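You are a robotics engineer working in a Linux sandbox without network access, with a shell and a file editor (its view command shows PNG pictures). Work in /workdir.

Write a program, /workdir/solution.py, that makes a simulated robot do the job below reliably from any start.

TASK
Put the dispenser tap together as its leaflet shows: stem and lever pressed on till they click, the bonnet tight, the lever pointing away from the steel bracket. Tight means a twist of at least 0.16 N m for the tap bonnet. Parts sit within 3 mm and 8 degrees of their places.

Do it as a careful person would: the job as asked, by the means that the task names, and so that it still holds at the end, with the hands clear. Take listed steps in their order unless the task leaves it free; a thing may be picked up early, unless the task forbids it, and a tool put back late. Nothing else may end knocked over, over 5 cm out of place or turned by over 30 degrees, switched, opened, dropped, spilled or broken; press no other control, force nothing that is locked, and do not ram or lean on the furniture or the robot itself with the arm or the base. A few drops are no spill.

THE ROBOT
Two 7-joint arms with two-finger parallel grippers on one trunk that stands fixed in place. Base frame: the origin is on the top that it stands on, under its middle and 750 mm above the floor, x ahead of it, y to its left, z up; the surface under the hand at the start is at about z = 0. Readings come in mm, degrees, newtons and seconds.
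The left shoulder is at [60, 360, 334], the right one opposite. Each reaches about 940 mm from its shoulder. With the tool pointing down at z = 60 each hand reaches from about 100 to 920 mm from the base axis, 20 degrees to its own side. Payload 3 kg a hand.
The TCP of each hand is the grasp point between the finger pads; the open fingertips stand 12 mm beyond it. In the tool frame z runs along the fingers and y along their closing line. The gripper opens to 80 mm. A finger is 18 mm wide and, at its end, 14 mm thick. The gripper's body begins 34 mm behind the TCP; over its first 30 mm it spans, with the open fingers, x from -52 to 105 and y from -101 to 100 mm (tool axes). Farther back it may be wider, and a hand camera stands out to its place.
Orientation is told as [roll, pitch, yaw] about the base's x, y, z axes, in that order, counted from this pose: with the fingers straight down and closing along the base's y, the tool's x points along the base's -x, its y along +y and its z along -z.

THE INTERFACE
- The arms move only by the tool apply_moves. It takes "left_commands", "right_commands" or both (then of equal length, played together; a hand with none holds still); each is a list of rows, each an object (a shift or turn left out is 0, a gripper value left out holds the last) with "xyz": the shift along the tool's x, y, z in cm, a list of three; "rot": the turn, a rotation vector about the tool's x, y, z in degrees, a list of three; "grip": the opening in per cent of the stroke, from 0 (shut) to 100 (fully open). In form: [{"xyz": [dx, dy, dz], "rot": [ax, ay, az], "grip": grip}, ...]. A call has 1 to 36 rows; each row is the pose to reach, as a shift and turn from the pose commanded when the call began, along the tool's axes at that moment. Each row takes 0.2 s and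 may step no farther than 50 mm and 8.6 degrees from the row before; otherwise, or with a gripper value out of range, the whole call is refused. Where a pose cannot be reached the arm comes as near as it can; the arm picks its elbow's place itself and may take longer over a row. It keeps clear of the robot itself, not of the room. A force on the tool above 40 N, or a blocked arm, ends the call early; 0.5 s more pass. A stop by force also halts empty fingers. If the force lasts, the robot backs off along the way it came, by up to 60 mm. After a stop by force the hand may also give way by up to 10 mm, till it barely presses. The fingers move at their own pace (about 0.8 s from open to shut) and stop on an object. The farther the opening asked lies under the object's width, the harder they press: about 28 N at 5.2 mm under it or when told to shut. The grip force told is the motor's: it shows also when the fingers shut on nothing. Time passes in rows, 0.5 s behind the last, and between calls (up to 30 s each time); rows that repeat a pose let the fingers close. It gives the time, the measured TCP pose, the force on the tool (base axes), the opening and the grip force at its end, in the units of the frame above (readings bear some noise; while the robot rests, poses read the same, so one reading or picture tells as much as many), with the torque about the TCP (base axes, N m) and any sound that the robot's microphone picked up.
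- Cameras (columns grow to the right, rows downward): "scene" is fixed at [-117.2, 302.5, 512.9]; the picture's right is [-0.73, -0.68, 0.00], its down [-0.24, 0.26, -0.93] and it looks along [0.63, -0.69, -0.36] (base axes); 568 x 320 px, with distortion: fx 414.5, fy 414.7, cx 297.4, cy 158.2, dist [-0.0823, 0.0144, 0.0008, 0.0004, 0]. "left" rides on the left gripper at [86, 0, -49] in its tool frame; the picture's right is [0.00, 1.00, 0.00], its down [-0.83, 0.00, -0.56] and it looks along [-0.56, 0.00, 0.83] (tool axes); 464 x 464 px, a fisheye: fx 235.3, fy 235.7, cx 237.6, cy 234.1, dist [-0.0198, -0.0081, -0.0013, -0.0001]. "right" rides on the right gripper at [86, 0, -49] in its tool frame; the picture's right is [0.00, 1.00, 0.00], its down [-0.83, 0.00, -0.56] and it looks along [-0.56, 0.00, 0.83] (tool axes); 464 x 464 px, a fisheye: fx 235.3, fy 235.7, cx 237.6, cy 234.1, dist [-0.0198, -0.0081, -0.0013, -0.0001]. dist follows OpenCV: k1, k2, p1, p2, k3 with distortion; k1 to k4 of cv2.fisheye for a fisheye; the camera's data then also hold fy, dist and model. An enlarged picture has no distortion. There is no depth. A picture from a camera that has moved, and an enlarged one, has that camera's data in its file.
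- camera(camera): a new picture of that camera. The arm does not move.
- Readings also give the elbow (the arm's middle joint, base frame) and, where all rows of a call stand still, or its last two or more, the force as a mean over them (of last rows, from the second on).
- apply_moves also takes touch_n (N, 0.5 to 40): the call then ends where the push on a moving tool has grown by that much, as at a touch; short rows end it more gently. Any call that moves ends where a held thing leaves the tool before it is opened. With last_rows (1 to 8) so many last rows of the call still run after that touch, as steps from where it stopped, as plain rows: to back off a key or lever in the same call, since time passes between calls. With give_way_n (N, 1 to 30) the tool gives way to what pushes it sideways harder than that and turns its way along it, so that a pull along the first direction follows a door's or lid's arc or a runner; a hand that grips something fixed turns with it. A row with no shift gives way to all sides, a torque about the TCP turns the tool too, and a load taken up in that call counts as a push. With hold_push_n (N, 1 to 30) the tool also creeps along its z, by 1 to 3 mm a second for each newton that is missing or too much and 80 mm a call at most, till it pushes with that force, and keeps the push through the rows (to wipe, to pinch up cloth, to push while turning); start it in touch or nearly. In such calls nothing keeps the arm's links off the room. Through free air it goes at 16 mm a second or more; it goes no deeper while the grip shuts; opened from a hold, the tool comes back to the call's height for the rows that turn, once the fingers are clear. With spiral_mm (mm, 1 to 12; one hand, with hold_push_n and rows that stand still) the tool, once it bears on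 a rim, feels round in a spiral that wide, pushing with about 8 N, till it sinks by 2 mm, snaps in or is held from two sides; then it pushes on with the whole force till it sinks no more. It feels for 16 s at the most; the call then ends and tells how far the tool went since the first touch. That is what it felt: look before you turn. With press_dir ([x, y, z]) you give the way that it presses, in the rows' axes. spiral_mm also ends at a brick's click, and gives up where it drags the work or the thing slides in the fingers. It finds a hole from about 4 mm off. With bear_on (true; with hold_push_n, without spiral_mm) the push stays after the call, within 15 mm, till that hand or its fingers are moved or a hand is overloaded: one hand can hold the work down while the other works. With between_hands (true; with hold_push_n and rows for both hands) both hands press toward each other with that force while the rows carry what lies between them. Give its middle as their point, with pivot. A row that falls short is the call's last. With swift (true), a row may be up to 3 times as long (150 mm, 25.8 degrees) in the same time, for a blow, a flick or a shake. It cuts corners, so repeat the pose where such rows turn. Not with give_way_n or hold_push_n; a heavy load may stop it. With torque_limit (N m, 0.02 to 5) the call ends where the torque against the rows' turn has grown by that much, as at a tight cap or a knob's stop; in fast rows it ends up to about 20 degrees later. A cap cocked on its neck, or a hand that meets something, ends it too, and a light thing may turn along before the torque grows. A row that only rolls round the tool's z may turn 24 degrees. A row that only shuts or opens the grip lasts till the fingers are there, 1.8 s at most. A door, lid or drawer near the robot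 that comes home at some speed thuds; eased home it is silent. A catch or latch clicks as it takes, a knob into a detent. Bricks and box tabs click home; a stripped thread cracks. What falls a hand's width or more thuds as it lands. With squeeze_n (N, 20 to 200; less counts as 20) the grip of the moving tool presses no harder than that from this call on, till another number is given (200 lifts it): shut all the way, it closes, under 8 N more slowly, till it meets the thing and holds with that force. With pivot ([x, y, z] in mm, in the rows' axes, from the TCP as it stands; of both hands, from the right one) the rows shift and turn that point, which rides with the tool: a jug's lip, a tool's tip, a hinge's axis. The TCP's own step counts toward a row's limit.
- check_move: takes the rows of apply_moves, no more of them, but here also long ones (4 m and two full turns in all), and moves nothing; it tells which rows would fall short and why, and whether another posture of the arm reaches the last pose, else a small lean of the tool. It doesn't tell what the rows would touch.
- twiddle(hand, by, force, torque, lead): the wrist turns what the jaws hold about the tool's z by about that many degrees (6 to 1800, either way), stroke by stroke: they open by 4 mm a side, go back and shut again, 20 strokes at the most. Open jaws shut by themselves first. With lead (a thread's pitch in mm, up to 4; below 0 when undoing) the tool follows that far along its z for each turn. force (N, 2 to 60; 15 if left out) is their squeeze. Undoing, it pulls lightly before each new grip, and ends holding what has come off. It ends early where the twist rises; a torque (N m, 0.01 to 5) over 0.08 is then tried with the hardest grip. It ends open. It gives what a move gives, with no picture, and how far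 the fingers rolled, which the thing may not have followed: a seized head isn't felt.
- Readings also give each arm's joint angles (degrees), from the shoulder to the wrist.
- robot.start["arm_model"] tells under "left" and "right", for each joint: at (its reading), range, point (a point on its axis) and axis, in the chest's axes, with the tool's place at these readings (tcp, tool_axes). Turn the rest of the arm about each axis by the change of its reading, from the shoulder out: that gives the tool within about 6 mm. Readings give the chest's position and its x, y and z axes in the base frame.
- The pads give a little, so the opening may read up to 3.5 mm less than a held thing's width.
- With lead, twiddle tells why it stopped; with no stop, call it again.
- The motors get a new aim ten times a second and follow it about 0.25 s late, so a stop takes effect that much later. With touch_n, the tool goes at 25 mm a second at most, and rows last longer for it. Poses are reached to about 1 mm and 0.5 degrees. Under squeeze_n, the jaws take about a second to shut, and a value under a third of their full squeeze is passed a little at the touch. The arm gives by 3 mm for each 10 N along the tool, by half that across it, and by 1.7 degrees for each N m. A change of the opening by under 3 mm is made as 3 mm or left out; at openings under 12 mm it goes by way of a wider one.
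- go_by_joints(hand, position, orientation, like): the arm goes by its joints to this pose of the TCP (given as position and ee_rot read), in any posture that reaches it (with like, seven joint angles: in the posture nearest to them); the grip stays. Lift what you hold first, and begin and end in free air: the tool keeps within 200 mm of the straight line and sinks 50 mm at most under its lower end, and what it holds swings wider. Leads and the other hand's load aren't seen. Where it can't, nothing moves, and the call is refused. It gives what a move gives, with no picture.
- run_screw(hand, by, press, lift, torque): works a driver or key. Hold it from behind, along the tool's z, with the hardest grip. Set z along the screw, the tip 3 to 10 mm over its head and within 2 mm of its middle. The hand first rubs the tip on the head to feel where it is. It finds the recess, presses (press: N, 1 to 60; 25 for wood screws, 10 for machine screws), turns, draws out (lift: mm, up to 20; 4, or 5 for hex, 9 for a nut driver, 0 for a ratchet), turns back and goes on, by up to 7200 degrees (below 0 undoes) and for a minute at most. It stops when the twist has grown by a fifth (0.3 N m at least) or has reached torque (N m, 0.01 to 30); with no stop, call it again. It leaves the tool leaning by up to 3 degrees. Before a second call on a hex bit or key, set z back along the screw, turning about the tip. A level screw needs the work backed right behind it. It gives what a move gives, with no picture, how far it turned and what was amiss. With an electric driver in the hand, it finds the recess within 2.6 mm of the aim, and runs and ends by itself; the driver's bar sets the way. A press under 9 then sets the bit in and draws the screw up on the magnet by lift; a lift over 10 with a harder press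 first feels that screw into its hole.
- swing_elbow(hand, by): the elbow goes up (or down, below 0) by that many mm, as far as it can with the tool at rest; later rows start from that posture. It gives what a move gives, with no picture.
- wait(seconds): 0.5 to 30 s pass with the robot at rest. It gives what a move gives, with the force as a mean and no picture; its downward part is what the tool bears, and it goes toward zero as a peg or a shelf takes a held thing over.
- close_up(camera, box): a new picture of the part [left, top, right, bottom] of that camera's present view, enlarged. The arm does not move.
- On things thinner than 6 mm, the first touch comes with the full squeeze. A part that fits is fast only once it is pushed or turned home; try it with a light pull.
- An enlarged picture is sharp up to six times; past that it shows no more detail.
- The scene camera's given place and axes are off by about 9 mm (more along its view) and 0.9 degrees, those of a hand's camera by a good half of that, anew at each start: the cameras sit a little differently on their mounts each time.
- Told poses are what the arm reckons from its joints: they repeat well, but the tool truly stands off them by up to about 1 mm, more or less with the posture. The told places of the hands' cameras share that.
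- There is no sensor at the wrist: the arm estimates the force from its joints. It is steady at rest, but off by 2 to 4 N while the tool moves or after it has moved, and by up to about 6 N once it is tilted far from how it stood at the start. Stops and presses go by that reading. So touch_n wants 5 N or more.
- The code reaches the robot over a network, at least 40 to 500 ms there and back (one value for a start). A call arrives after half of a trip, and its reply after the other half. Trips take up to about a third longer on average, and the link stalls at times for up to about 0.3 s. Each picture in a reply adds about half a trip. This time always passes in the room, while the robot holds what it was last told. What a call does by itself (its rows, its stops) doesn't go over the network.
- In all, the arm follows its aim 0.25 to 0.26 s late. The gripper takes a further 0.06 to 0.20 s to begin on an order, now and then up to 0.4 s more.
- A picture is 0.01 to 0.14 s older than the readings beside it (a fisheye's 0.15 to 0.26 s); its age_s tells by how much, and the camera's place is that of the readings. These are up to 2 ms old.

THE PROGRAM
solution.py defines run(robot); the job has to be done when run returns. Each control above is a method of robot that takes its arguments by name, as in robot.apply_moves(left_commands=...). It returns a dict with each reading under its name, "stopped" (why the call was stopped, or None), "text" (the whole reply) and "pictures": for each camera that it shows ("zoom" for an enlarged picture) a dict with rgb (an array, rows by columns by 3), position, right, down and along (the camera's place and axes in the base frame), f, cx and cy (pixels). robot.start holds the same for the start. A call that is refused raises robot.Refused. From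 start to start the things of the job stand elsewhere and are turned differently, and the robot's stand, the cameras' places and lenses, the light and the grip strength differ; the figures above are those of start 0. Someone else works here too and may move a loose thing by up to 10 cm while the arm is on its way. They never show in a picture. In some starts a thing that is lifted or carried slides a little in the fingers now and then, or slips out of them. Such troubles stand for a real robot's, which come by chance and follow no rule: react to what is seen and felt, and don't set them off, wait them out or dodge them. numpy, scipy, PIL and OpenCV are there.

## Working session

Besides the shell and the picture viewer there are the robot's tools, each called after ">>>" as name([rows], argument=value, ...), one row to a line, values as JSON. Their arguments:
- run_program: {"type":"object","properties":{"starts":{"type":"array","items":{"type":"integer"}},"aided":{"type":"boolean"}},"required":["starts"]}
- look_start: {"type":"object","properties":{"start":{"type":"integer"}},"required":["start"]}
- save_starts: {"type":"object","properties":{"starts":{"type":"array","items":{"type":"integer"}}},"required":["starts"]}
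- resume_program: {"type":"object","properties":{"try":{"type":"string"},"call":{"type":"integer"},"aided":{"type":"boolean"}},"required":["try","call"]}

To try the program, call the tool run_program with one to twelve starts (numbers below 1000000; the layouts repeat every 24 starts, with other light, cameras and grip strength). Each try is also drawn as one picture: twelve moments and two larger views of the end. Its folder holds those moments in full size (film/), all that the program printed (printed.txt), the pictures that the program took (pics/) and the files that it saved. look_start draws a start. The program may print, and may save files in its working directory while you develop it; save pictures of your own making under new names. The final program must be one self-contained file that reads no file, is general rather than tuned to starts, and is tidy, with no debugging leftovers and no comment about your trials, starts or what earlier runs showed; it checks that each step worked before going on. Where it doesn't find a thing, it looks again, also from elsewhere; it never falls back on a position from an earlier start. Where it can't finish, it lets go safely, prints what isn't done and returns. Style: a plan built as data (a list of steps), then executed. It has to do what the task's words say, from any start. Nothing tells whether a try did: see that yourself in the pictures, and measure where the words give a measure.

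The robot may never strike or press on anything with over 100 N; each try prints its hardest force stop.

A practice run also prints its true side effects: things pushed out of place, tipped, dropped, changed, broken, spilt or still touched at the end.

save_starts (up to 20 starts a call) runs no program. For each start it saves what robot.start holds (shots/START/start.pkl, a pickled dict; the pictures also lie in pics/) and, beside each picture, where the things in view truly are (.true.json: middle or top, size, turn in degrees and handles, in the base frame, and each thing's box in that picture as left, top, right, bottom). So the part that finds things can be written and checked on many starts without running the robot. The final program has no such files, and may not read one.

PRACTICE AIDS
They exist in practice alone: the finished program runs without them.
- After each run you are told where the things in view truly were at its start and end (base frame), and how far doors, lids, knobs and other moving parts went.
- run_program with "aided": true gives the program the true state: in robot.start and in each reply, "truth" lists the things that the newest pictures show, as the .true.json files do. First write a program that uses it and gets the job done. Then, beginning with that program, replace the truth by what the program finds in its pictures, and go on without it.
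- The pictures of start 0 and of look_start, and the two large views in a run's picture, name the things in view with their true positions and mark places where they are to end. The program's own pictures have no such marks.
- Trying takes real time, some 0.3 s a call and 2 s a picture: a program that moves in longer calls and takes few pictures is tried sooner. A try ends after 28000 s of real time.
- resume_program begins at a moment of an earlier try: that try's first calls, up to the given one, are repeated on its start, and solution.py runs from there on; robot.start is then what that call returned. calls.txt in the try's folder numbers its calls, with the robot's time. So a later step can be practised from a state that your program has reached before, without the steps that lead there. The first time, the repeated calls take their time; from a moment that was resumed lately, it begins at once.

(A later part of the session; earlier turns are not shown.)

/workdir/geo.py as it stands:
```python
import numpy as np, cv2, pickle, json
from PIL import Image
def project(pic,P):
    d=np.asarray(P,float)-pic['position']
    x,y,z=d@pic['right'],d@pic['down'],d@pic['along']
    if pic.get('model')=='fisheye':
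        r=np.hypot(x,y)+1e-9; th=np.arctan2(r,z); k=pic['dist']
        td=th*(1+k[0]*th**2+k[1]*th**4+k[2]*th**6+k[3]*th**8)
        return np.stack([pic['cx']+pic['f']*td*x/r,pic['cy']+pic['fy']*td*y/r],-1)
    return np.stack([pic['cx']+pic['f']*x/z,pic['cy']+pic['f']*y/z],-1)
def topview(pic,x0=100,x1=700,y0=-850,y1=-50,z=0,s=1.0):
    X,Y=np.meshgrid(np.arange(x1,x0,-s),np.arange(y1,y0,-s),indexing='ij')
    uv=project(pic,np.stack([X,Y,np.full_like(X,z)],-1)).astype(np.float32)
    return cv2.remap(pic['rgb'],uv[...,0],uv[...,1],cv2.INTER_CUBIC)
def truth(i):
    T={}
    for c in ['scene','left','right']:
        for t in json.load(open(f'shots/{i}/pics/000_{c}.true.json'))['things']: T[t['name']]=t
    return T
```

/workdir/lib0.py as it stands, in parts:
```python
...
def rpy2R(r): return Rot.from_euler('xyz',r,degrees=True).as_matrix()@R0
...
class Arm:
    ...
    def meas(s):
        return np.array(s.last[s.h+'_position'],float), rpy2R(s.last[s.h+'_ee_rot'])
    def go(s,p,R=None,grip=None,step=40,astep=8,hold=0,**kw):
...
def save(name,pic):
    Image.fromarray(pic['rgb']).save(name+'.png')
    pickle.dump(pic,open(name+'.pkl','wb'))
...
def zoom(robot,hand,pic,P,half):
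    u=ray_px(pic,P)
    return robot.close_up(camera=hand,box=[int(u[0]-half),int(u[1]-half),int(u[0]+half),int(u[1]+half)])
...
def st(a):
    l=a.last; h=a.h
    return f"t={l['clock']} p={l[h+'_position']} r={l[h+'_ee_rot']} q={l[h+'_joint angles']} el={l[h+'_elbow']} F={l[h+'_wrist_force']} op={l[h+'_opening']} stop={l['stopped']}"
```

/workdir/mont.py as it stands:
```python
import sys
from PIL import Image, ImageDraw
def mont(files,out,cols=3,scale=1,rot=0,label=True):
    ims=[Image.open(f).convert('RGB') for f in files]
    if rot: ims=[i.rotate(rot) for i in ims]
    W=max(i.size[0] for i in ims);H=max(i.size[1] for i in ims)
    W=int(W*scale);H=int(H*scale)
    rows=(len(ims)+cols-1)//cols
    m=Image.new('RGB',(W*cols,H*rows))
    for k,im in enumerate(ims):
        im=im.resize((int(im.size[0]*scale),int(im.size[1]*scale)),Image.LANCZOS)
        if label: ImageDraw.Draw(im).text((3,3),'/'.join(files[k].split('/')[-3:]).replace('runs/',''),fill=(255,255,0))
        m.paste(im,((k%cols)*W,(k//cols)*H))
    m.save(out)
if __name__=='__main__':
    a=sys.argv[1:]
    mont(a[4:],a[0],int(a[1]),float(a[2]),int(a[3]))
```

>>> run_program(starts=[0])

```text
start 0: the program ran to its end; ended at 28 s after 45 calls; force stops 0; side effects: none; picture: runs/006_start0/film.png
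truly, at the start (base frame, mm): seal cup middle [284.0, -540.0, 10.0], turned 161.0 degrees; tap spring middle [496.0, -467.0, 6.0], turned 37.0 degrees; valve stem middle [385.0, -584.0, 6.0], turned -176.0 degrees; tap bonnet middle [453.0, -408.0, 10.0], turned -152.0 degrees; blue tap lever middle [255.0, -455.0, 20.0], turned 144.0 degrees; mill spindle middle [403.0, -95.0, 68.0], turned -90.0 degrees; tap parts board middle [256.0, -394.0, 13.0], turned -69.0 degrees; spring collar middle [403.0, -41.0, 18.0], turned -90.0 degrees; mill spring middle [403.0, 13.0, 20.0], turned -90.0 degrees; grind ring middle [406.0, 67.0, 21.0], turned -90.0 degrees; domed nut middle [346.0, -98.0, 23.0], turned -90.0 degrees; thumb nut middle [346.0, -44.0, 21.0], turned -90.0 degrees; thumb nut middle [346.0, 9.0, 21.0], turned -90.0 degrees; mill parts board middle [348.0, -15.0, 11.0], turned -90.0 degrees; cone burr middle [342.0, 65.0, 23.0], turned -90.0 degrees; crank knob middle [290.0, -70.0, 29.0], turned -90.0 degrees
truly, at the end (base frame, mm): seal cup middle [284.0, -540.0, 10.0], turned 161.0 degrees; tap spring middle [496.0, -467.0, 6.0], turned 37.0 degrees; valve stem middle [385.0, -584.0, 6.0], turned -176.0 degrees; tap bonnet middle [453.0, -408.0, 10.0], turned -152.0 degrees; blue tap lever middle [255.0, -455.0, 20.0], turned 144.0 degrees; mill spindle middle [403.0, -95.0, 68.0], turned -90.0 degrees; domed nut middle [346.0, -98.0, 23.0], turned -90.0 degrees; crank knob middle [290.0, -70.0, 29.0], turned -90.0 degrees; thumb nut middle [346.0, -44.0, 21.0], turned -90.0 degrees; spring collar middle [403.0, -41.0, 18.0], turned -90.0 degrees; dispenser tap leaflet middle [637.0, -391.0, 133.0], turned -89.0 degrees; mill parts board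 middle [348.0, -15.0, 11.0], turned -90.0 degrees; thumb nut middle [346.0, 9.0, 21.0], turned -90.0 degrees; mill spring middle [403.0, 13.0, 20.0], turned -90.0 degrees; tap parts board middle [256.0, -394.0, 13.0], turned -69.0 degrees; grind ring middle [406.0, 67.0, 21.0], turned -90.0 degrees
[400.          61.20640105 423.73438904] [ 2.54444375e-14 -5.58951675e+01 -9.00000000e+01]
clock: 4.6
left_position: [399.7, 60.6, 423.2]
left_ee_rot: [0.1, -55.7, -90.3]
left_wrist_force: [0.4, -0.1, -0.2]
left_torque: [0.13, -0.02, 0.19]
left_opening: 80.0
left_grip_force: 0.0
left_joint angles: [97.6, -65.8, -62.4, 152.2, -24.9, 29.5, -36.9]
left_elbow: [168.0, 620.9, 498.1]
right_position: [330.4, -496.9, 289.4]
right_ee_rot: [0.0, -0.1, 0.1]
right_wrist_force: [-0.3, 1.6, -0.3]
right_torque: [-0.21, 0.03, 0.02]
right_opening: 80.0
right_grip_force: 0.1
right_joint angles: [0.7, -48.3, -27.6, 163.1, -22.7, 63.5, -8.1]
right_elbow: [-127.1, -399.9, 599.1]
chest position: [0.1, -0.1, 334.0]
chest axes: [[1.0, -0.0001, 0.0], [0.0001, 1.0, 0.0], [0.0, 0.0, 1.0]]
t=6.8 p=[399.4, -218.9, 320.1] r=[-0.2, 0.0, 0.1] q=[23.7, -31.5, -1.0, 151.3, -0.8, 60.2, 23.2] el=[-26.0, -398.9, 647.0] F=[0.1, -0.3, 0.8] op=80.0 stop=None
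t=7.5 p=[400.1, -220.0, 320.1] r=[0.1, -0.1, 0.1] q=[23.7, -31.5, -1.2, 151.4, -0.7, 60.0, 22.8] el=[-26.0, -399.8, 647.0] F=[-0.8, 1.0, 0.6] op=80.0 stop=None
t=10.2 p=[400.0, -219.9, 319.8] r=[0.0, -0.1, 45.2] q=[31.9, -31.9, -9.0, 151.3, -5.4, 60.2, -18.3] el=[-16.0, -423.0, 644.9] F=[-0.3, -0.2, -1.3] op=80.0 stop=None
t=12.8 p=[400.0, -219.9, 320.0] r=[-0.1, -0.1, 90.1] q=[41.4, -33.0, -17.9, 151.1, -11.0, 61.0, -58.5] el=[-3.0, -449.1, 642.0] F=[0.0, -0.6, 1.1] op=80.0 stop=None
t=15.4 p=[399.7, -220.2, 319.9] r=[0.0, 0.1, 135.3] q=[49.8, -34.9, -25.7, 150.9, -16.3, 62.2, -99.3] el=[9.8, -475.0, 635.8] F=[-1.3, -1.1, 0.1] op=80.0 stop=None
t=18.1 p=[399.9, -220.1, 320.2] r=[0.0, -0.1, 89.6] q=[41.3, -33.0, -17.9, 151.1, -10.9, 61.1, -58.1] el=[-3.0, -449.0, 642.0] F=[-1.0, -0.1, -0.6] op=16.0 stop=None
t=21.9 p=[399.8, -219.9, 320.0] r=[0.2, -0.1, 0.0] q=[23.9, -31.6, -1.5, 151.4, -0.8, 60.0, 23.0] el=[-26.1, -401.1, 646.0] F=[-0.8, 0.4, -0.2] op=16.0 stop=None
t=24.6 p=[400.1, -220.3, 320.1] r=[0.1, -0.1, -45.4] q=[14.5, -31.8, 7.4, 151.3, 4.4, 60.2, 64.0] el=[-36.9, -374.1, 645.9] F=[-2.1, 1.7, 1.6] op=16.0 stop=None
t=27.2 p=[399.8, -220.2, 320.0] r=[0.0, -0.2, -90.0] q=[5.3, -32.7, 16.2, 151.1, 9.7, 61.0, 104.2] el=[-46.0, -347.0, 642.9] F=[-1.6, 0.1, 0.6] op=16.0 stop=None
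{'stopped': None, 'text': 'every row is in reach', 'every row is in reach': '', 'pictures': {}}
{'stopped': None, 'text': 'every row is in reach', 'every row is in reach': '', 'pictures': {}}
```

```bash
cd /workdir; R=runs/006_start0; python3 mont.py v/m1.png 4 1 180 $R/z0_0.png $R/z2_0.png $R/z5_0.png $R/z7_0.png  $R/z0_1.png $R/z2_1.png $R/z5_1.png $R/z7_1.png $R/z1_1.png $R/z2_2.png $R/z5_2.png $R/z7_2.png
```

```text
(no output)
```

View /workdir/v/m1.png

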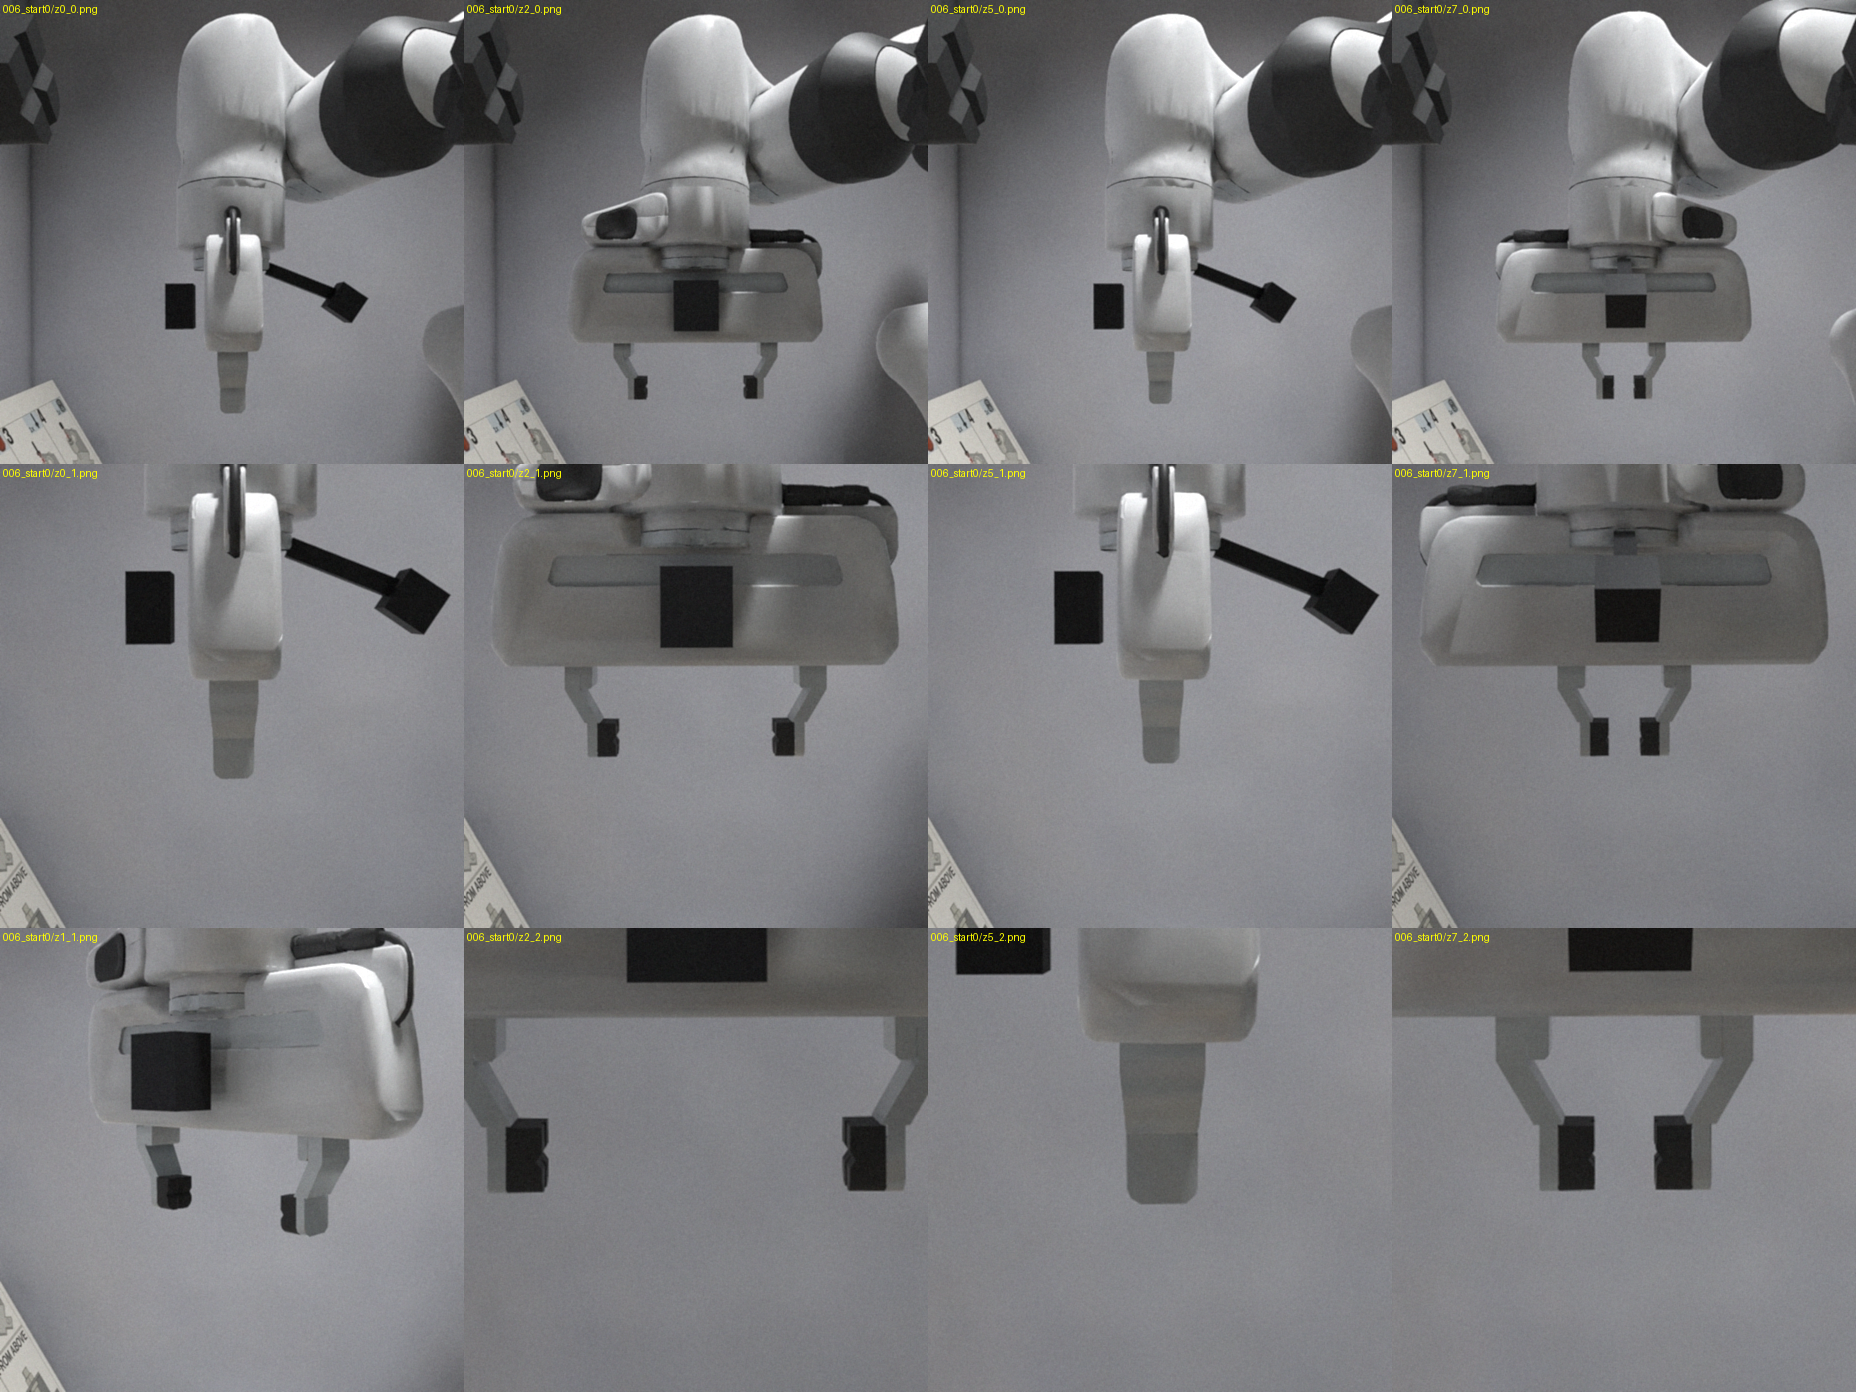

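```bash
cd /workdir; python3 - <<'E'
from geo import *
R='runs/006_start0'
def rect(name,ax,off,rng,zr,s,step):
    pic=pickle.load(open(f'{R}/{name}.pkl','rb')); p,Rm=pic['tcp']
    A,Z=np.meshgrid(np.arange(-rng,rng,s),np.arange(zr[0],zr[1],s))
    L=np.zeros(A.shape+(3,)); L[...,ax]=A; L[...,1-ax]=off; L[...,2]=Z
    uv=project(pic,p+L@Rm.T).astype(np.float32)
    im=cv2.remap(pic['rgb'],uv[...,0],uv[...,1],cv2.INTER_CUBIC)
    im=np.clip(im*1.4,0,255).astype(np.uint8); o=im.copy()
    for a in range(-rng//step*step,rng,step):
        u=int((a+rng)/s); cv2.line(o,(u,0),(u,o.shape[0]),(255,255,0) if a else (255,0,0)); cv2.putText(im,str(a),(u+1,10),0,0.35,(0,0,255));cv2.putText(o,str(a),(u+1,10),0,0.35,(0,0,255))
    for z in range(zr[0]//step*step,zr[1],step):
        v=int((z-zr[0])/s); cv2.line(o,(0,v),(o.shape[1],v),(255,255,0) if z else (255,0,0)); cv2.putText(im,str(z),(0,v-1),0,0.35,(0,0,255));cv2.putText(o,str(z),(0,v-1),0,0.35,(0,0,255))
    return cv2.addWeighted(im,0.7,o,0.3,0)
a=np.hstack([rect('z5_0',0,0,160,(-310,30),0.4,20),rect('z2_0',1,0,160,(-310,30),0.4,20)])
b=np.hstack([rect('z5_2',0,0,40,(-50,20),0.1,5),rect('z7_2',1,0,40,(-50,20),0.1,5)])
Image.fromarray(np.vstack([a,b])).save('v/m1.png')
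E
```

```text
(no output)
```

View /workdir/v/m1.png

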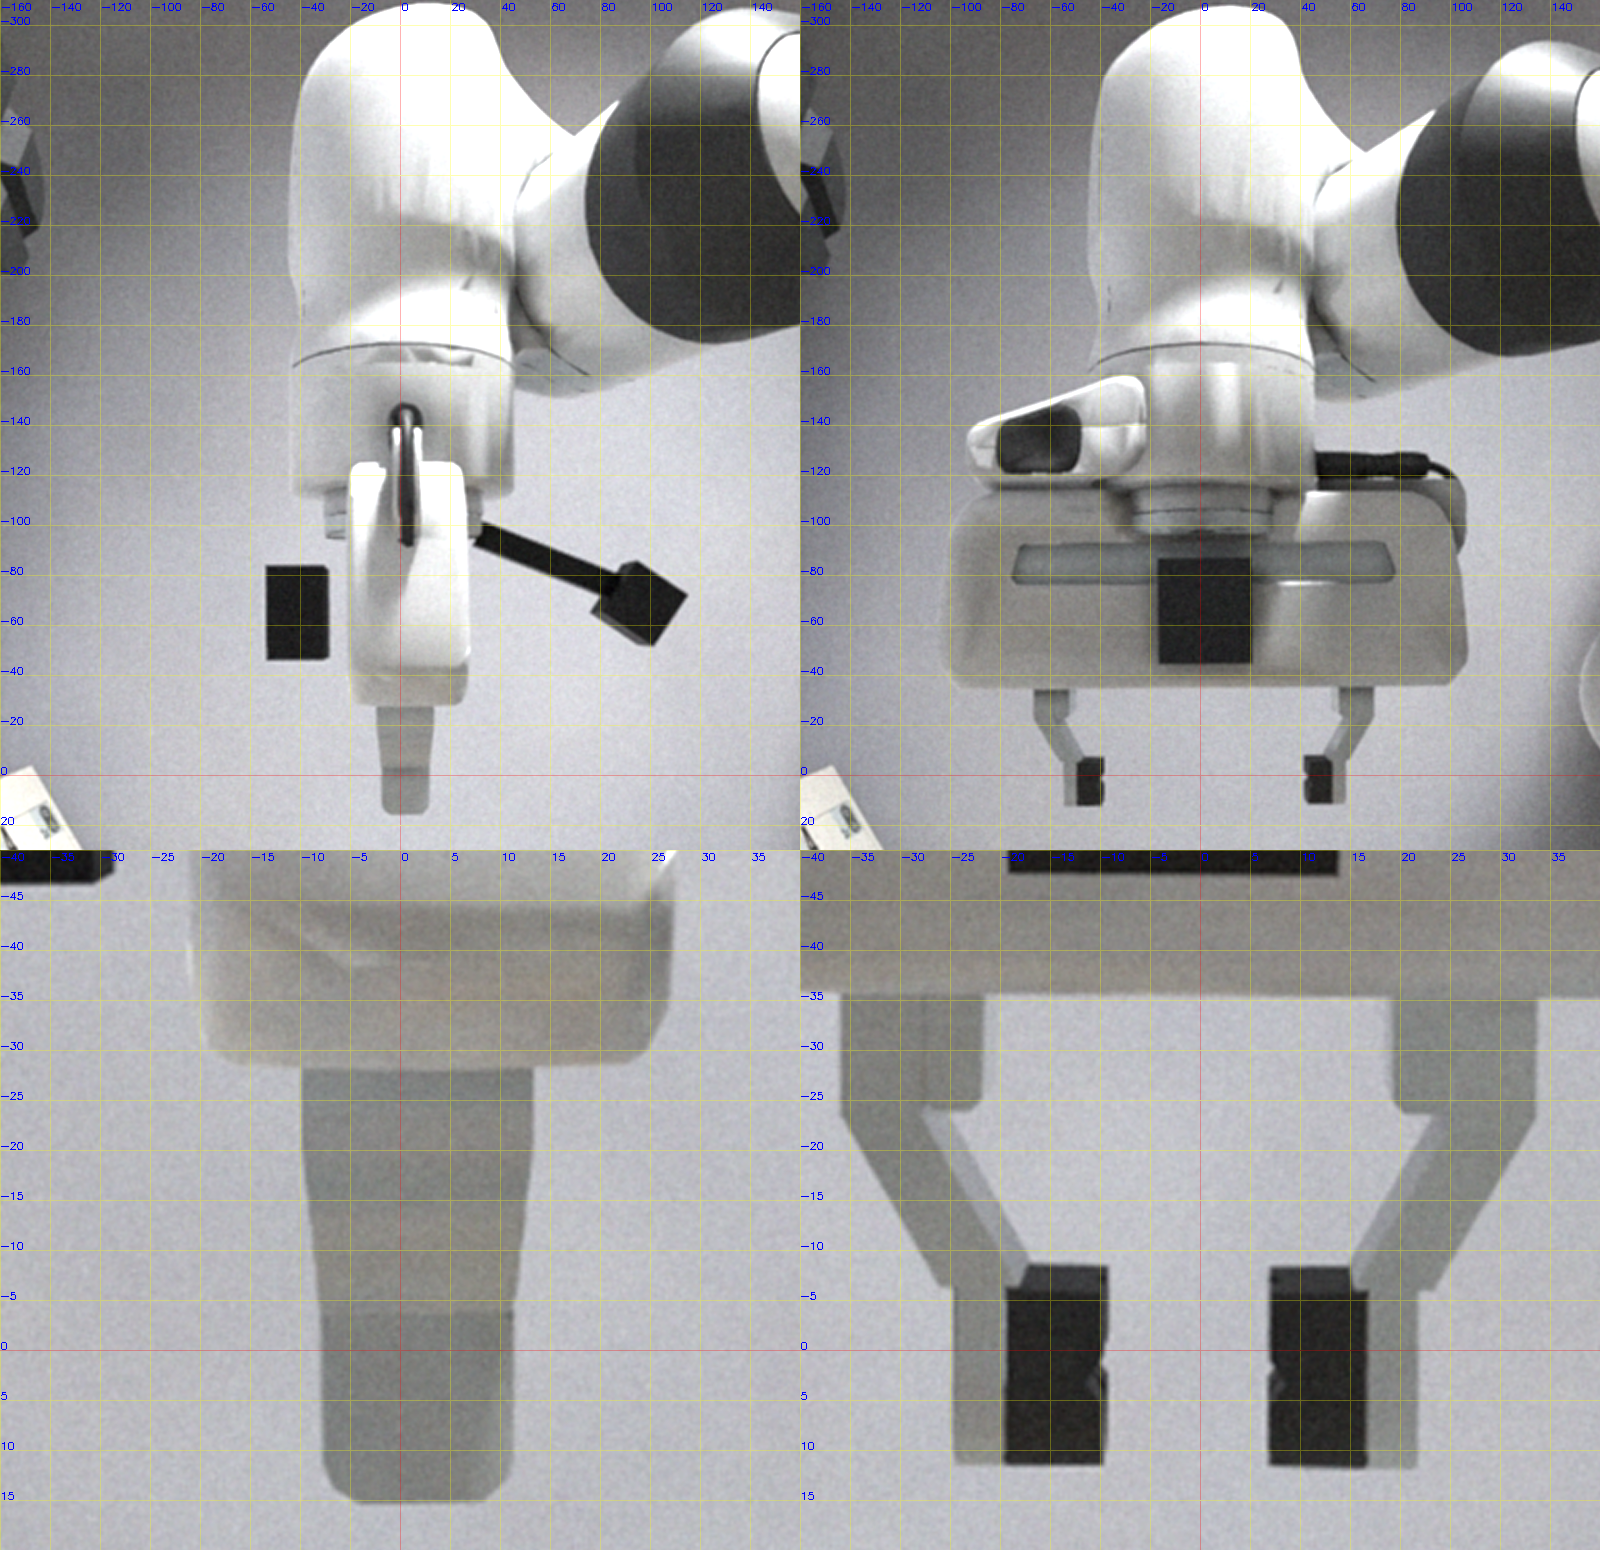

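```bash
cd /workdir; python3 -c "
import pickle
for i in range(0,24,3):
    d=pickle.load(open(f'shots/{i}/start.pkl','rb'))['pictures']
    print(d['scene']['f'],d['scene']['cx'],d['right']['f'],d['right']['dist'],d['left']['f'])
"
cat > ex3.py <<'E'
def run(robot):
    a=Arm(robot,'right'); b=Arm(robot,'left')
    T={t['name']:np.array(t['centre']) for t in robot.start['truth']}
    tap=np.array([340,T['mill parts board'][1]-300,60.])
    b.go([500,250,400])
    out=[]
    def snap(tag,P,h):
        pic=robot.camera(camera='right')['pictures']['right']
        z=zoom(robot,'right',pic,P,h)['pictures']['zoom']
        for x in (pic,z): x['tcp']=a.meas(); x['q']=a.last['right_joint angles']; x['tag']=tag; x['op']=a.last['right_opening']
        out.append(pic); out.append(z)
    a.go(tap+[40,0,220]); a.go(a.p,hold=2)
    for g in (100,50,12):
        a.go(a.p,grip=g,hold=6); print(st(a))
        pic=robot.camera(camera='right')['pictures']['right']
        o=a.last['right_opening']/2
        for s in (-1,1):
            z=zoom(robot,'right',pic,a.p+a.R@[0,s*(o+7),0],40)['pictures']['zoom']
            z['tcp']=a.meas(); z['op']=o*2; z['tag']=f'finger{g}_{s}'; out.append(z)
        z=zoom(robot,'right',pic,a.p+a.R@[0,0,-5],100)['pictures']['zoom']
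        z['tcp']=a.meas(); z['op']=o*2; z['tag']=f'fingers{g}'; out.append(z)
    a.go(a.p,grip=100,hold=5)
    views=[((40,0,200),(0,0,0)),((100,0,200),(0,25,0)),((100,0,240),(0,-15,0)),((60,80,200),(-25,0,0)),((60,-80,200),(25,0,0)),((60,-80,200),(0,0,45)),((40,-60,200),(0,0,90)),((60,60,200),(0,0,-45)),((40,60,200),(0,0,-80)),((80,0,130),(0,10,0)),((80,80,160),(-20,20,-30)),((80,-80,160),(20,20,30))]
    for k,(d,r) in enumerate(views):
        a.go(tap+d,rpy2R(r)); a.go(a.p,hold=2); print(st(a))
        snap(f'v{k}',tap+[150,0,0],90)
        z=zoom(robot,'right',out[-2],tap,42)['pictures']['zoom']; z['tcp']=a.meas(); z['tag']=f'tap{k}'; out.append(z)
    for k,(d,r) in enumerate([((0,0,70),(0,0,0)),((0,0,70),(0,-20,0)),((0,0,70),(0,-20,70)),((30,0,70),(0,25,0)),((0,0,70),(0,-20,-70))]):
        a.go(tap+d,rpy2R(r)); a.go(a.p,hold=2); print(st(a))
        snap(f'near{k}',tap+[15,0,-10],65)
    a.go(tap+[40,0,220],rpy2R([0,0,0]))
    pickle.dump(out,open('out.pkl','wb'))
E
cat lib0.py ex3.py > solution.py
```

```text
414.5 297.4 235.3 [-0.0198 -0.0081 -0.0013 -0.0001] 235.3
240.5 297.4 235.3 [-0.0198 -0.0081 -0.0013 -0.0001] 235.3
275.5 297.4 235.3 [-0.0198 -0.0081 -0.0013 -0.0001] 235.3
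414.5 297.4 235.3 [-0.0198 -0.0081 -0.0013 -0.0001] 235.3
414.5 297.4 235.3 [-0.0198 -0.0081 -0.0013 -0.0001] 235.3
414.5 297.4 235.3 [-0.0198 -0.0081 -0.0013 -0.0001] 235.3
287.4 297.4 235.3 [-0.0198 -0.0081 -0.0013 -0.0001] 235.3
414.5 297.4 235.3 [-0.0198 -0.0081 -0.0013 -0.0001] 235.3
```

>>> run_program(starts=[9,6,8], aided=true)

```text
start 9: the program crashed; ended at 39 s after 34 calls; force stops 0; side effects: none; picture: runs/007_start9/film.png
truly, at the start (base frame, mm): seal cup middle [447.0, -576.0, 10.0], turned -83.0 degrees; tap spring middle [268.0, -531.0, 20.0], turned -52.0 degrees; valve stem middle [458.0, -460.0, 6.0], turned 1.0 degrees; tap bonnet middle [178.0, -600.0, 10.0], turned 75.0 degrees; blue tap lever middle [321.0, -579.0, 16.0], turned 80.0 degrees; mill spindle middle [403.0, -195.0, 68.0], turned -90.0 degrees; dispenser tap leaflet middle [635.0, -456.0, 133.0], turned -92.0 degrees; tap parts board middle [256.0, -581.0, 13.0], turned -73.0 degrees; mill spring middle [403.0, -87.0, 20.0], turned -90.0 degrees; spring collar middle [403.0, -141.0, 18.0], turned -90.0 degrees; hand mill leaflet middle [642.0, 130.0, 133.0], turned -90.0 degrees; grind ring middle [406.0, -33.0, 21.0], turned -90.0 degrees; thumb nut middle [346.0, -91.0, 21.0], turned -90.0 degrees; thumb nut middle [346.0, -144.0, 21.0], turned -90.0 degrees; domed nut middle [346.0, -198.0, 23.0], turned -90.0 degrees; mill parts board middle [348.0, -115.0, 11.0], turned -90.0 degrees
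truly, at the end (base frame, mm): seal cup middle [447.0, -576.0, 10.0], turned -83.0 degrees; tap spring middle [268.0, -531.0, 20.0], turned -52.0 degrees; valve stem middle [458.0, -460.0, 6.0], turned 1.0 degrees; blue tap lever middle [321.0, -579.0, 16.0], turned 80.0 degrees; dispenser tap leaflet middle [635.0, -456.0, 133.0], turned -92.0 degrees; mill spindle middle [403.0, -195.0, 68.0], turned -90.0 degrees; domed nut middle [346.0, -198.0, 23.0], turned -90.0 degrees; hand mill leaflet middle [642.0, 130.0, 133.0], turned -90.0 degrees; tap parts board middle [256.0, -581.0, 13.0], turned -73.0 degrees; crank knob middle [290.0, -170.0, 29.0], turned -90.0 degrees; spring collar middle [403.0, -141.0, 18.0], turned -90.0 degrees; ring burr middle [423.0, 255.0, 9.0], turned -90.0 degrees; thumb nut middle [346.0, -144.0, 21.0], turned -90.0 degrees; mill case middle [333.0, 100.0, 69.0], turned -90.0 degrees; bearing bridge middle [398.0, 380.0, 9.0], turned -95.0 degrees; mill parts board middle [348.0, -115.0, 11.0], turned -90.0 degrees
t=9.0 p=[379.8, -415.3, 279.8] r=[0.0, 0.0, 0.0] q=[-20.4, -38.2, 11.0, 161.7, 8.2, 56.2, -16.4] el=[-58.2, -299.1, 633.0] F=[-1.3, 0.0, 0.3] op=79.9 stop=None
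t=14.1 p=[379.8, -415.3, 279.7] r=[0.0, 0.0, 0.0] q=[-20.4, -38.2, 11.0, 161.7, 8.2, 56.2, -16.4] el=[-58.2, -299.1, 633.0] F=[-1.3, -0.1, 0.2] op=40.1 stop=None
t=19.2 p=[379.8, -415.3, 279.7] r=[0.0, 0.0, 0.0] q=[-20.4, -38.2, 11.0, 161.7, 8.2, 56.2, -16.4] el=[-58.2, -299.1, 633.0] F=[-1.3, -0.1, 0.2] op=9.9 stop=None
t=27.0 p=[379.8, -415.4, 260.0] r=[0.0, 0.0, 0.0] q=[-20.3, -36.1, 11.3, 163.5, 8.4, 52.3, -16.3] el=[-47.0, -303.1, 637.0] F=[0.3, 0.3, 1.1] op=79.6 stop=None
t=32.0 p=[439.7, -415.2, 259.4] r=[-0.1, 24.7, 0.0] q=[-23.5, -8.4, 16.3, 136.5, -1.0, 76.1, -7.4] el=[99.1, -351.9, 658.1] F=[-0.9, 0.1, 0.0] op=79.6 stop=None
t=37.4 p=[439.1, -415.4, 300.2] r=[0.0, -15.1, 0.2] q=[-19.3, -35.2, 11.2, 161.1, 14.1, 39.5, -19.2] el=[-43.7, -306.9, 639.1] F=[1.0, 1.6, -2.7] op=79.6 stop=None
Traceback (most recent call last):
  File "solution.py", line 85, in run
    z=zoom(robot,'right',out[-2],tap,42)['pictures']['zoom']; z['tcp']=a.meas(); z['tag']=f'tap{k}'; out.append(z)
      ~~~~^^^^^^^^^^^^^^^^^^^^^^^^^^^^^^
  File "solution.py", line 43, in zoom
    return robot.close_up(camera=hand,box=[int(u[0]-half),int(u[1]-half),int(u[0]+half),int(u[1]+half)])
           ~~~~~~~~~~~~~~^^^^^^^^^^^^^^^^^^^^^^^^^^^^^^^^^^^^^^^^^^^^^^^^^^^^^^^^^^^^^^^^^^^^^^^^^^^^^^^
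Refused: -10 is not a number from 0 to 464

start 6: the program crashed; ended at 27 s after 34 calls; force stops 0; side effects: none; picture: runs/007_start6/film.png
truly, at the start (base frame, mm): seal cup middle [428.0, -368.0, 10.0], turned -47.0 degrees; tap spring middle [308.0, -507.0, 6.0], turned -3.0 degrees; valve stem middle [206.0, -550.0, 6.0], turned -94.0 degrees; tap bonnet middle [261.0, -473.0, 10.0], turned -82.0 degrees; blue tap lever middle [364.0, -639.0, 20.0], turned -66.0 degrees; mill spindle middle [403.0, -195.0, 68.0], turned -90.0 degrees; dispenser tap leaflet middle [617.0, -472.0, 133.0], turned -98.0 degrees; hand mill leaflet middle [642.0, 130.0, 133.0], turned -90.0 degrees; grind ring middle [406.0, -33.0, 21.0], turned -90.0 degrees; mill spring middle [403.0, -87.0, 20.0], turned -90.0 degrees; spring collar middle [403.0, -141.0, 18.0], turned -90.0 degrees; thumb nut middle [346.0, -91.0, 21.0], turned -90.0 degrees; cone burr middle [342.0, -35.0, 23.0], turned -90.0 degrees; thumb nut middle [346.0, -144.0, 21.0], turned -90.0 degrees; mill parts board middle [348.0, -115.0, 11.0], turned -90.0 degrees; domed nut middle [346.0, -198.0, 23.0], turned -90.0 degrees
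truly, at the end (base frame, mm): seal cup middle [428.0, -368.0, 10.0], turned -47.0 degrees; tap spring middle [308.0, -507.0, 6.0], turned -3.0 degrees; tap bonnet middle [261.0, -473.0, 10.0], turned -82.0 degrees; blue tap lever middle [364.0, -639.0, 20.0], turned -66.0 degrees; dispenser tap leaflet middle [617.0, -472.0, 133.0], turned -98.0 degrees; mill spindle middle [403.0, -195.0, 68.0], turned -90.0 degrees; domed nut middle [346.0, -198.0, 23.0], turned -90.0 degrees; hand mill leaflet middle [642.0, 130.0, 133.0], turned -90.0 degrees; tap parts board middle [387.0, -628.0, 13.0], turned -82.0 degrees; crank knob middle [290.0, -170.0, 29.0], turned -90.0 degrees; spring collar middle [403.0, -141.0, 18.0], turned -90.0 degrees; ring burr middle [423.0, 255.0, 9.0], turned -90.0 degrees; thumb nut middle [346.0, -144.0, 21.0], turned -90.0 degrees; mill case middle [333.0, 100.0, 69.0], turned -90.0 degrees; bearing bridge middle [398.0, 380.0, 9.0], turned -95.0 degrees; mill parts board middle [348.0, -115.0, 11.0], turned -90.0 degrees
t=7.0 p=[379.9, -415.6, 280.2] r=[0.0, 0.0, 0.1] q=[-12.3, -37.6, 2.5, 161.8, 1.8, 55.9, -11.4] el=[-63.9, -329.0, 635.1] F=[2.3, 0.2, 0.6] op=79.9 stop=None
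t=10.7 p=[379.9, -415.6, 280.2] r=[0.0, 0.0, 0.1] q=[-12.3, -37.6, 2.5, 161.8, 1.8, 55.8, -11.4] el=[-63.9, -329.0, 635.1] F=[2.2, 0.3, 0.5] op=40.1 stop=None
t=13.9 p=[379.9, -415.6, 280.1] r=[0.0, 0.0, 0.1] q=[-12.3, -37.6, 2.5, 161.8, 1.8, 55.8, -11.4] el=[-63.9, -329.0, 635.1] F=[2.2, 0.0, 0.5] op=9.9 stop=None
t=19.8 p=[379.6, -415.0, 259.8] r=[0.0, 0.0, 0.1] q=[-12.2, -35.6, 2.6, 163.7, 1.9, 51.9, -11.3] el=[-52.9, -331.9, 639.1] F=[1.0, -1.8, 1.2] op=79.6 stop=None
t=22.9 p=[439.8, -415.6, 259.8] r=[0.2, 25.1, 0.0] q=[-12.8, -7.8, 5.8, 136.1, -2.2, 76.6, -6.3] el=[98.8, -360.0, 657.7] F=[2.4, 0.8, 0.5] op=79.6 stop=None
t=26.4 p=[439.5, -415.5, 299.8] r=[0.0, -14.8, 0.0] q=[-10.4, -34.6, 1.6, 161.2, 5.1, 38.8, -12.6] el=[-49.0, -338.0, 641.1] F=[1.0, -1.5, 0.9] op=79.6 stop=None
Traceback (most recent call last):
  File "solution.py", line 85, in run
    z=zoom(robot,'right',out[-2],tap,42)['pictures']['zoom']; z['tcp']=a.meas(); z['tag']=f'tap{k}'; out.append(z)
      ~~~~^^^^^^^^^^^^^^^^^^^^^^^^^^^^^^
  File "solution.py", line 43, in zoom
    return robot.close_up(camera=hand,box=[int(u[0]-half),int(u[1]-half),int(u[0]+half),int(u[1]+half)])
           ~~~~~~~~~~~~~~^^^^^^^^^^^^^^^^^^^^^^^^^^^^^^^^^^^^^^^^^^^^^^^^^^^^^^^^^^^^^^^^^^^^^^^^^^^^^^^
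Refused: -9 is not a number from 0 to 464

start 8: the program crashed; ended at 29 s after 34 calls; force stops 0; side effects: none; picture: runs/007_start8/film.png
truly, at the start (base frame, mm): seal cup middle [218.0, -575.0, 10.0], turned -53.0 degrees; tap spring middle [513.0, -416.0, 6.0], turned 151.0 degrees; valve stem middle [435.0, -292.0, 6.0], turned 148.0 degrees; tap bonnet middle [294.0, -358.0, 10.0], turned 75.0 degrees; blue tap lever middle [374.0, -502.0, 20.0], turned 19.0 degrees; mill spindle middle [403.0, -95.0, 68.0], turned -90.0 degrees; spring collar middle [403.0, -41.0, 18.0], turned -90.0 degrees; mill spring middle [403.0, 13.0, 20.0], turned -90.0 degrees; domed nut middle [346.0, -98.0, 23.0], turned -90.0 degrees; thumb nut middle [346.0, -44.0, 21.0], turned -90.0 degrees; grind ring middle [406.0, 67.0, 21.0], turned -90.0 degrees; thumb nut middle [346.0, 9.0, 21.0], turned -90.0 degrees; mill parts board middle [348.0, -15.0, 11.0], turned -90.0 degrees; dispenser tap leaflet middle [645.0, -400.0, 133.0], turned -89.0 degrees; crank knob middle [290.0, -70.0, 29.0], turned -90.0 degrees; tap parts board middle [348.0, -495.0, 13.0], turned -90.0 degrees
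truly, at the end (base frame, mm): tap spring middle [513.0, -416.0, 6.0], turned 151.0 degrees; valve stem middle [435.0, -292.0, 6.0], turned 148.0 degrees; tap bonnet middle [294.0, -358.0, 10.0], turned 75.0 degrees; blue tap lever middle [374.0, -502.0, 20.0], turned 19.0 degrees; dispenser tap leaflet middle [645.0, -400.0, 133.0], turned -89.0 degrees; mill spindle middle [403.0, -95.0, 68.0], turned -90.0 degrees; hand mill leaflet middle [642.0, 230.0, 133.0], turned -90.0 degrees; tap parts board middle [348.0, -495.0, 13.0], turned -90.0 degrees; domed nut middle [346.0, -98.0, 23.0], turned -90.0 degrees; crank knob middle [290.0, -70.0, 29.0], turned -90.0 degrees; spring collar middle [403.0, -41.0, 18.0], turned -90.0 degrees; mill case middle [333.0, 200.0, 69.0], turned -90.0 degrees; thumb nut middle [346.0, -44.0, 21.0], turned -90.0 degrees; ring burr middle [423.0, 355.0, 9.0], turned -90.0 degrees; mill parts board middle [348.0, -15.0, 11.0], turned -90.0 degrees; grind ring middle [406.0, 67.0, 21.0], turned -90.0 degrees
t=7.3 p=[379.9, -315.2, 280.5] r=[0.0, 0.0, 0.0] q=[0.5, -38.3, 7.7, 162.0, 5.8, 56.2, 3.3] el=[-71.9, -350.0, 633.1] F=[0.3, 0.9, 0.6] op=79.9 stop=None
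t=11.3 p=[379.9, -315.2, 280.5] r=[0.0, 0.0, 0.0] q=[0.5, -38.3, 7.7, 162.0, 5.8, 56.2, 3.3] el=[-71.9, -350.0, 633.1] F=[0.3, 0.9, 0.6] op=40.1 stop=None
t=14.9 p=[379.9, -315.2, 280.5] r=[0.0, 0.0, 0.0] q=[0.5, -38.3, 7.7, 162.0, 5.8, 56.2, 3.3] el=[-71.9, -350.0, 633.1] F=[0.2, 0.8, 0.6] op=10.1 stop=None
t=21.0 p=[380.0, -315.2, 259.8] r=[0.0, 0.0, 0.0] q=[0.6, -36.2, 8.0, 163.8, 6.0, 52.2, 3.3] el=[-61.0, -350.3, 636.9] F=[-0.3, 0.8, 0.6] op=79.7 stop=None
t=24.6 p=[440.0, -315.6, 260.2] r=[0.1, 24.7, 0.2] q=[-1.7, -8.3, 7.2, 136.6, 3.3, 76.3, 3.5] el=[96.0, -350.8, 659.0] F=[-1.1, -0.5, -1.5] op=79.7 stop=None
t=28.6 p=[440.1, -314.5, 300.4] r=[-0.1, -14.9, 0.2] q=[-0.3, -35.1, 8.2, 161.3, 4.5, 38.7, 3.8] el=[-55.3, -348.1, 640.1] F=[-1.1, 0.0, -1.9] op=79.7 stop=None
Traceback (most recent call last):
  File "solution.py", line 85, in run
    z=zoom(robot,'right',out[-2],tap,42)['pictures']['zoom']; z['tcp']=a.meas(); z['tag']=f'tap{k}'; out.append(z)
      ~~~~^^^^^^^^^^^^^^^^^^^^^^^^^^^^^^
  File "solution.py", line 43, in zoom
    return robot.close_up(camera=hand,box=[int(u[0]-half),int(u[1]-half),int(u[0]+half),int(u[1]+half)])
           ~~~~~~~~~~~~~~^^^^^^^^^^^^^^^^^^^^^^^^^^^^^^^^^^^^^^^^^^^^^^^^^^^^^^^^^^^^^^^^^^^^^^^^^^^^^^^
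Refused: -10 is not a number from 0 to 464
```

```bash
cd /workdir; sed -i 's/    u=ray_px(pic,P)$/    u=np.clip(ray_px(pic,P),half+1,463-half)/' lib0.py; sed -i 's/; print(st(a))//' ex3.py; cat lib0.py ex3.py > solution.py
```

```text
(no output)
```

>>> run_program(starts=[9,8], aided=true)

```text
start 9: the program ran to its end; ended at 122 s after 100 calls; force stops 0; side effects: none; picture: runs/008_start9/film.png
truly, at the start (base frame, mm): seal cup middle [447.0, -576.0, 10.0], turned -83.0 degrees; tap spring middle [268.0, -531.0, 20.0], turned -52.0 degrees; valve stem middle [458.0, -460.0, 6.0], turned 1.0 degrees; tap bonnet middle [178.0, -600.0, 10.0], turned 75.0 degrees; blue tap lever middle [321.0, -579.0, 16.0], turned 80.0 degrees; mill spindle middle [403.0, -195.0, 68.0], turned -90.0 degrees; dispenser tap leaflet middle [635.0, -456.0, 133.0], turned -92.0 degrees; tap parts board middle [256.0, -581.0, 13.0], turned -73.0 degrees; mill spring middle [403.0, -87.0, 20.0], turned -90.0 degrees; spring collar middle [403.0, -141.0, 18.0], turned -90.0 degrees; hand mill leaflet middle [642.0, 130.0, 133.0], turned -90.0 degrees; grind ring middle [406.0, -33.0, 21.0], turned -90.0 degrees; thumb nut middle [346.0, -91.0, 21.0], turned -90.0 degrees; thumb nut middle [346.0, -144.0, 21.0], turned -90.0 degrees; domed nut middle [346.0, -198.0, 23.0], turned -90.0 degrees; mill parts board middle [348.0, -115.0, 11.0], turned -90.0 degrees
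truly, at the end (base frame, mm): seal cup middle [447.0, -576.0, 10.0], turned -83.0 degrees; tap spring middle [268.0, -531.0, 20.0], turned -52.0 degrees; valve stem middle [458.0, -460.0, 6.0], turned 1.0 degrees; tap bonnet middle [178.0, -600.0, 10.0], turned 75.0 degrees; blue tap lever middle [321.0, -579.0, 16.0], turned 80.0 degrees; dispenser tap leaflet middle [635.0, -456.0, 133.0], turned -92.0 degrees; mill spindle middle [403.0, -195.0, 68.0], turned -90.0 degrees; domed nut middle [346.0, -198.0, 23.0], turned -90.0 degrees; tap parts board middle [256.0, -581.0, 13.0], turned -73.0 degrees; crank knob middle [290.0, -170.0, 29.0], turned -90.0 degrees; hand mill leaflet middle [642.0, 130.0, 133.0], turned -90.0 degrees; spring collar middle [403.0, -141.0, 18.0], turned -90.0 degrees; thumb nut middle [346.0, -144.0, 21.0], turned -90.0 degrees; ring burr middle [423.0, 255.0, 9.0], turned -90.0 degrees; mill parts board middle [348.0, -115.0, 11.0], turned -90.0 degrees; mill spring middle [403.0, -87.0, 20.0], turned -90.0 degrees

start 8: the program ran to its end; ended at 93 s after 100 calls; force stops 0; side effects: none; picture: runs/008_start8/film.png
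truly, at the start (base frame, mm): seal cup middle [218.0, -575.0, 10.0], turned -53.0 degrees; tap spring middle [513.0, -416.0, 6.0], turned 151.0 degrees; valve stem middle [435.0, -292.0, 6.0], turned 148.0 degrees; tap bonnet middle [294.0, -358.0, 10.0], turned 75.0 degrees; blue tap lever middle [374.0, -502.0, 20.0], turned 19.0 degrees; mill spindle middle [403.0, -95.0, 68.0], turned -90.0 degrees; spring collar middle [403.0, -41.0, 18.0], turned -90.0 degrees; mill spring middle [403.0, 13.0, 20.0], turned -90.0 degrees; domed nut middle [346.0, -98.0, 23.0], turned -90.0 degrees; thumb nut middle [346.0, -44.0, 21.0], turned -90.0 degrees; grind ring middle [406.0, 67.0, 21.0], turned -90.0 degrees; thumb nut middle [346.0, 9.0, 21.0], turned -90.0 degrees; mill parts board middle [348.0, -15.0, 11.0], turned -90.0 degrees; dispenser tap leaflet middle [645.0, -400.0, 133.0], turned -89.0 degrees; crank knob middle [290.0, -70.0, 29.0], turned -90.0 degrees; tap parts board middle [348.0, -495.0, 13.0], turned -90.0 degrees
truly, at the end (base frame, mm): seal cup middle [218.0, -575.0, 10.0], turned -53.0 degrees; tap spring middle [513.0, -416.0, 6.0], turned 151.0 degrees; valve stem middle [435.0, -292.0, 6.0], turned 148.0 degrees; tap bonnet middle [294.0, -358.0, 10.0], turned 75.0 degrees; blue tap lever middle [374.0, -502.0, 20.0], turned 19.0 degrees; mill spindle middle [403.0, -95.0, 68.0], turned -90.0 degrees; dispenser tap leaflet middle [645.0, -400.0, 133.0], turned -89.0 degrees; tap parts board middle [348.0, -495.0, 13.0], turned -90.0 degrees; domed nut middle [346.0, -98.0, 23.0], turned -90.0 degrees; hand mill leaflet middle [642.0, 230.0, 133.0], turned -90.0 degrees; crank knob middle [290.0, -70.0, 29.0], turned -90.0 degrees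; spring collar middle [403.0, -41.0, 18.0], turned -90.0 degrees; thumb nut middle [346.0, -44.0, 21.0], turned -90.0 degrees; mill case middle [333.0, 200.0, 69.0], turned -90.0 degrees; mill parts board middle [348.0, -15.0, 11.0], turned -90.0 degrees; mill spring middle [403.0, 13.0, 20.0], turned -90.0 degrees
```

```bash
cd /workdir; cat >> geo.py <<'E'
def sheet(ims,out,cols,scale=1,gain=True,labels=None):
    t=[]
    for k,im in enumerate(ims):
        im=im.astype(np.float32)
        if gain: im=255*(np.clip(im/np.percentile(im,99.5),0,1))**0.7
        im=cv2.resize(im.astype(np.uint8),None,fx=scale,fy=scale,interpolation=cv2.INTER_CUBIC if scale>1 else cv2.INTER_AREA)
        if labels: cv2.putText(im,str(labels[k]),(3,12),0,0.45,(255,255,0))
        t.append(im)
    H=max(i.shape[0] for i in t);W=max(i.shape[1] for i in t)
    m=np.zeros((H*((len(t)+cols-1)//cols),W*cols,3),np.uint8)
    for k,im in enumerate(t): m[k//cols*H:k//cols*H+im.shape[0],k%cols*W:k%cols*W+im.shape[1]]=im
    Image.fromarray(m).save(out)
E
python3 - <<'E'
from geo import *
o=pickle.load(open('runs/008_start9/out.pkl','rb'))
s=[p for p in o if p['tag'].startswith('finger') or (p['tag'].startswith('near') and 'model' not in p)]
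s=[s[i] for i in (0,1,2,6,7,8,9,10,11,12,13,5)]
sheet([p['rgb'] for p in s],'v/m1.png',4,labels=[p['tag'] for p in s])
E
```

```text
(no output)
```

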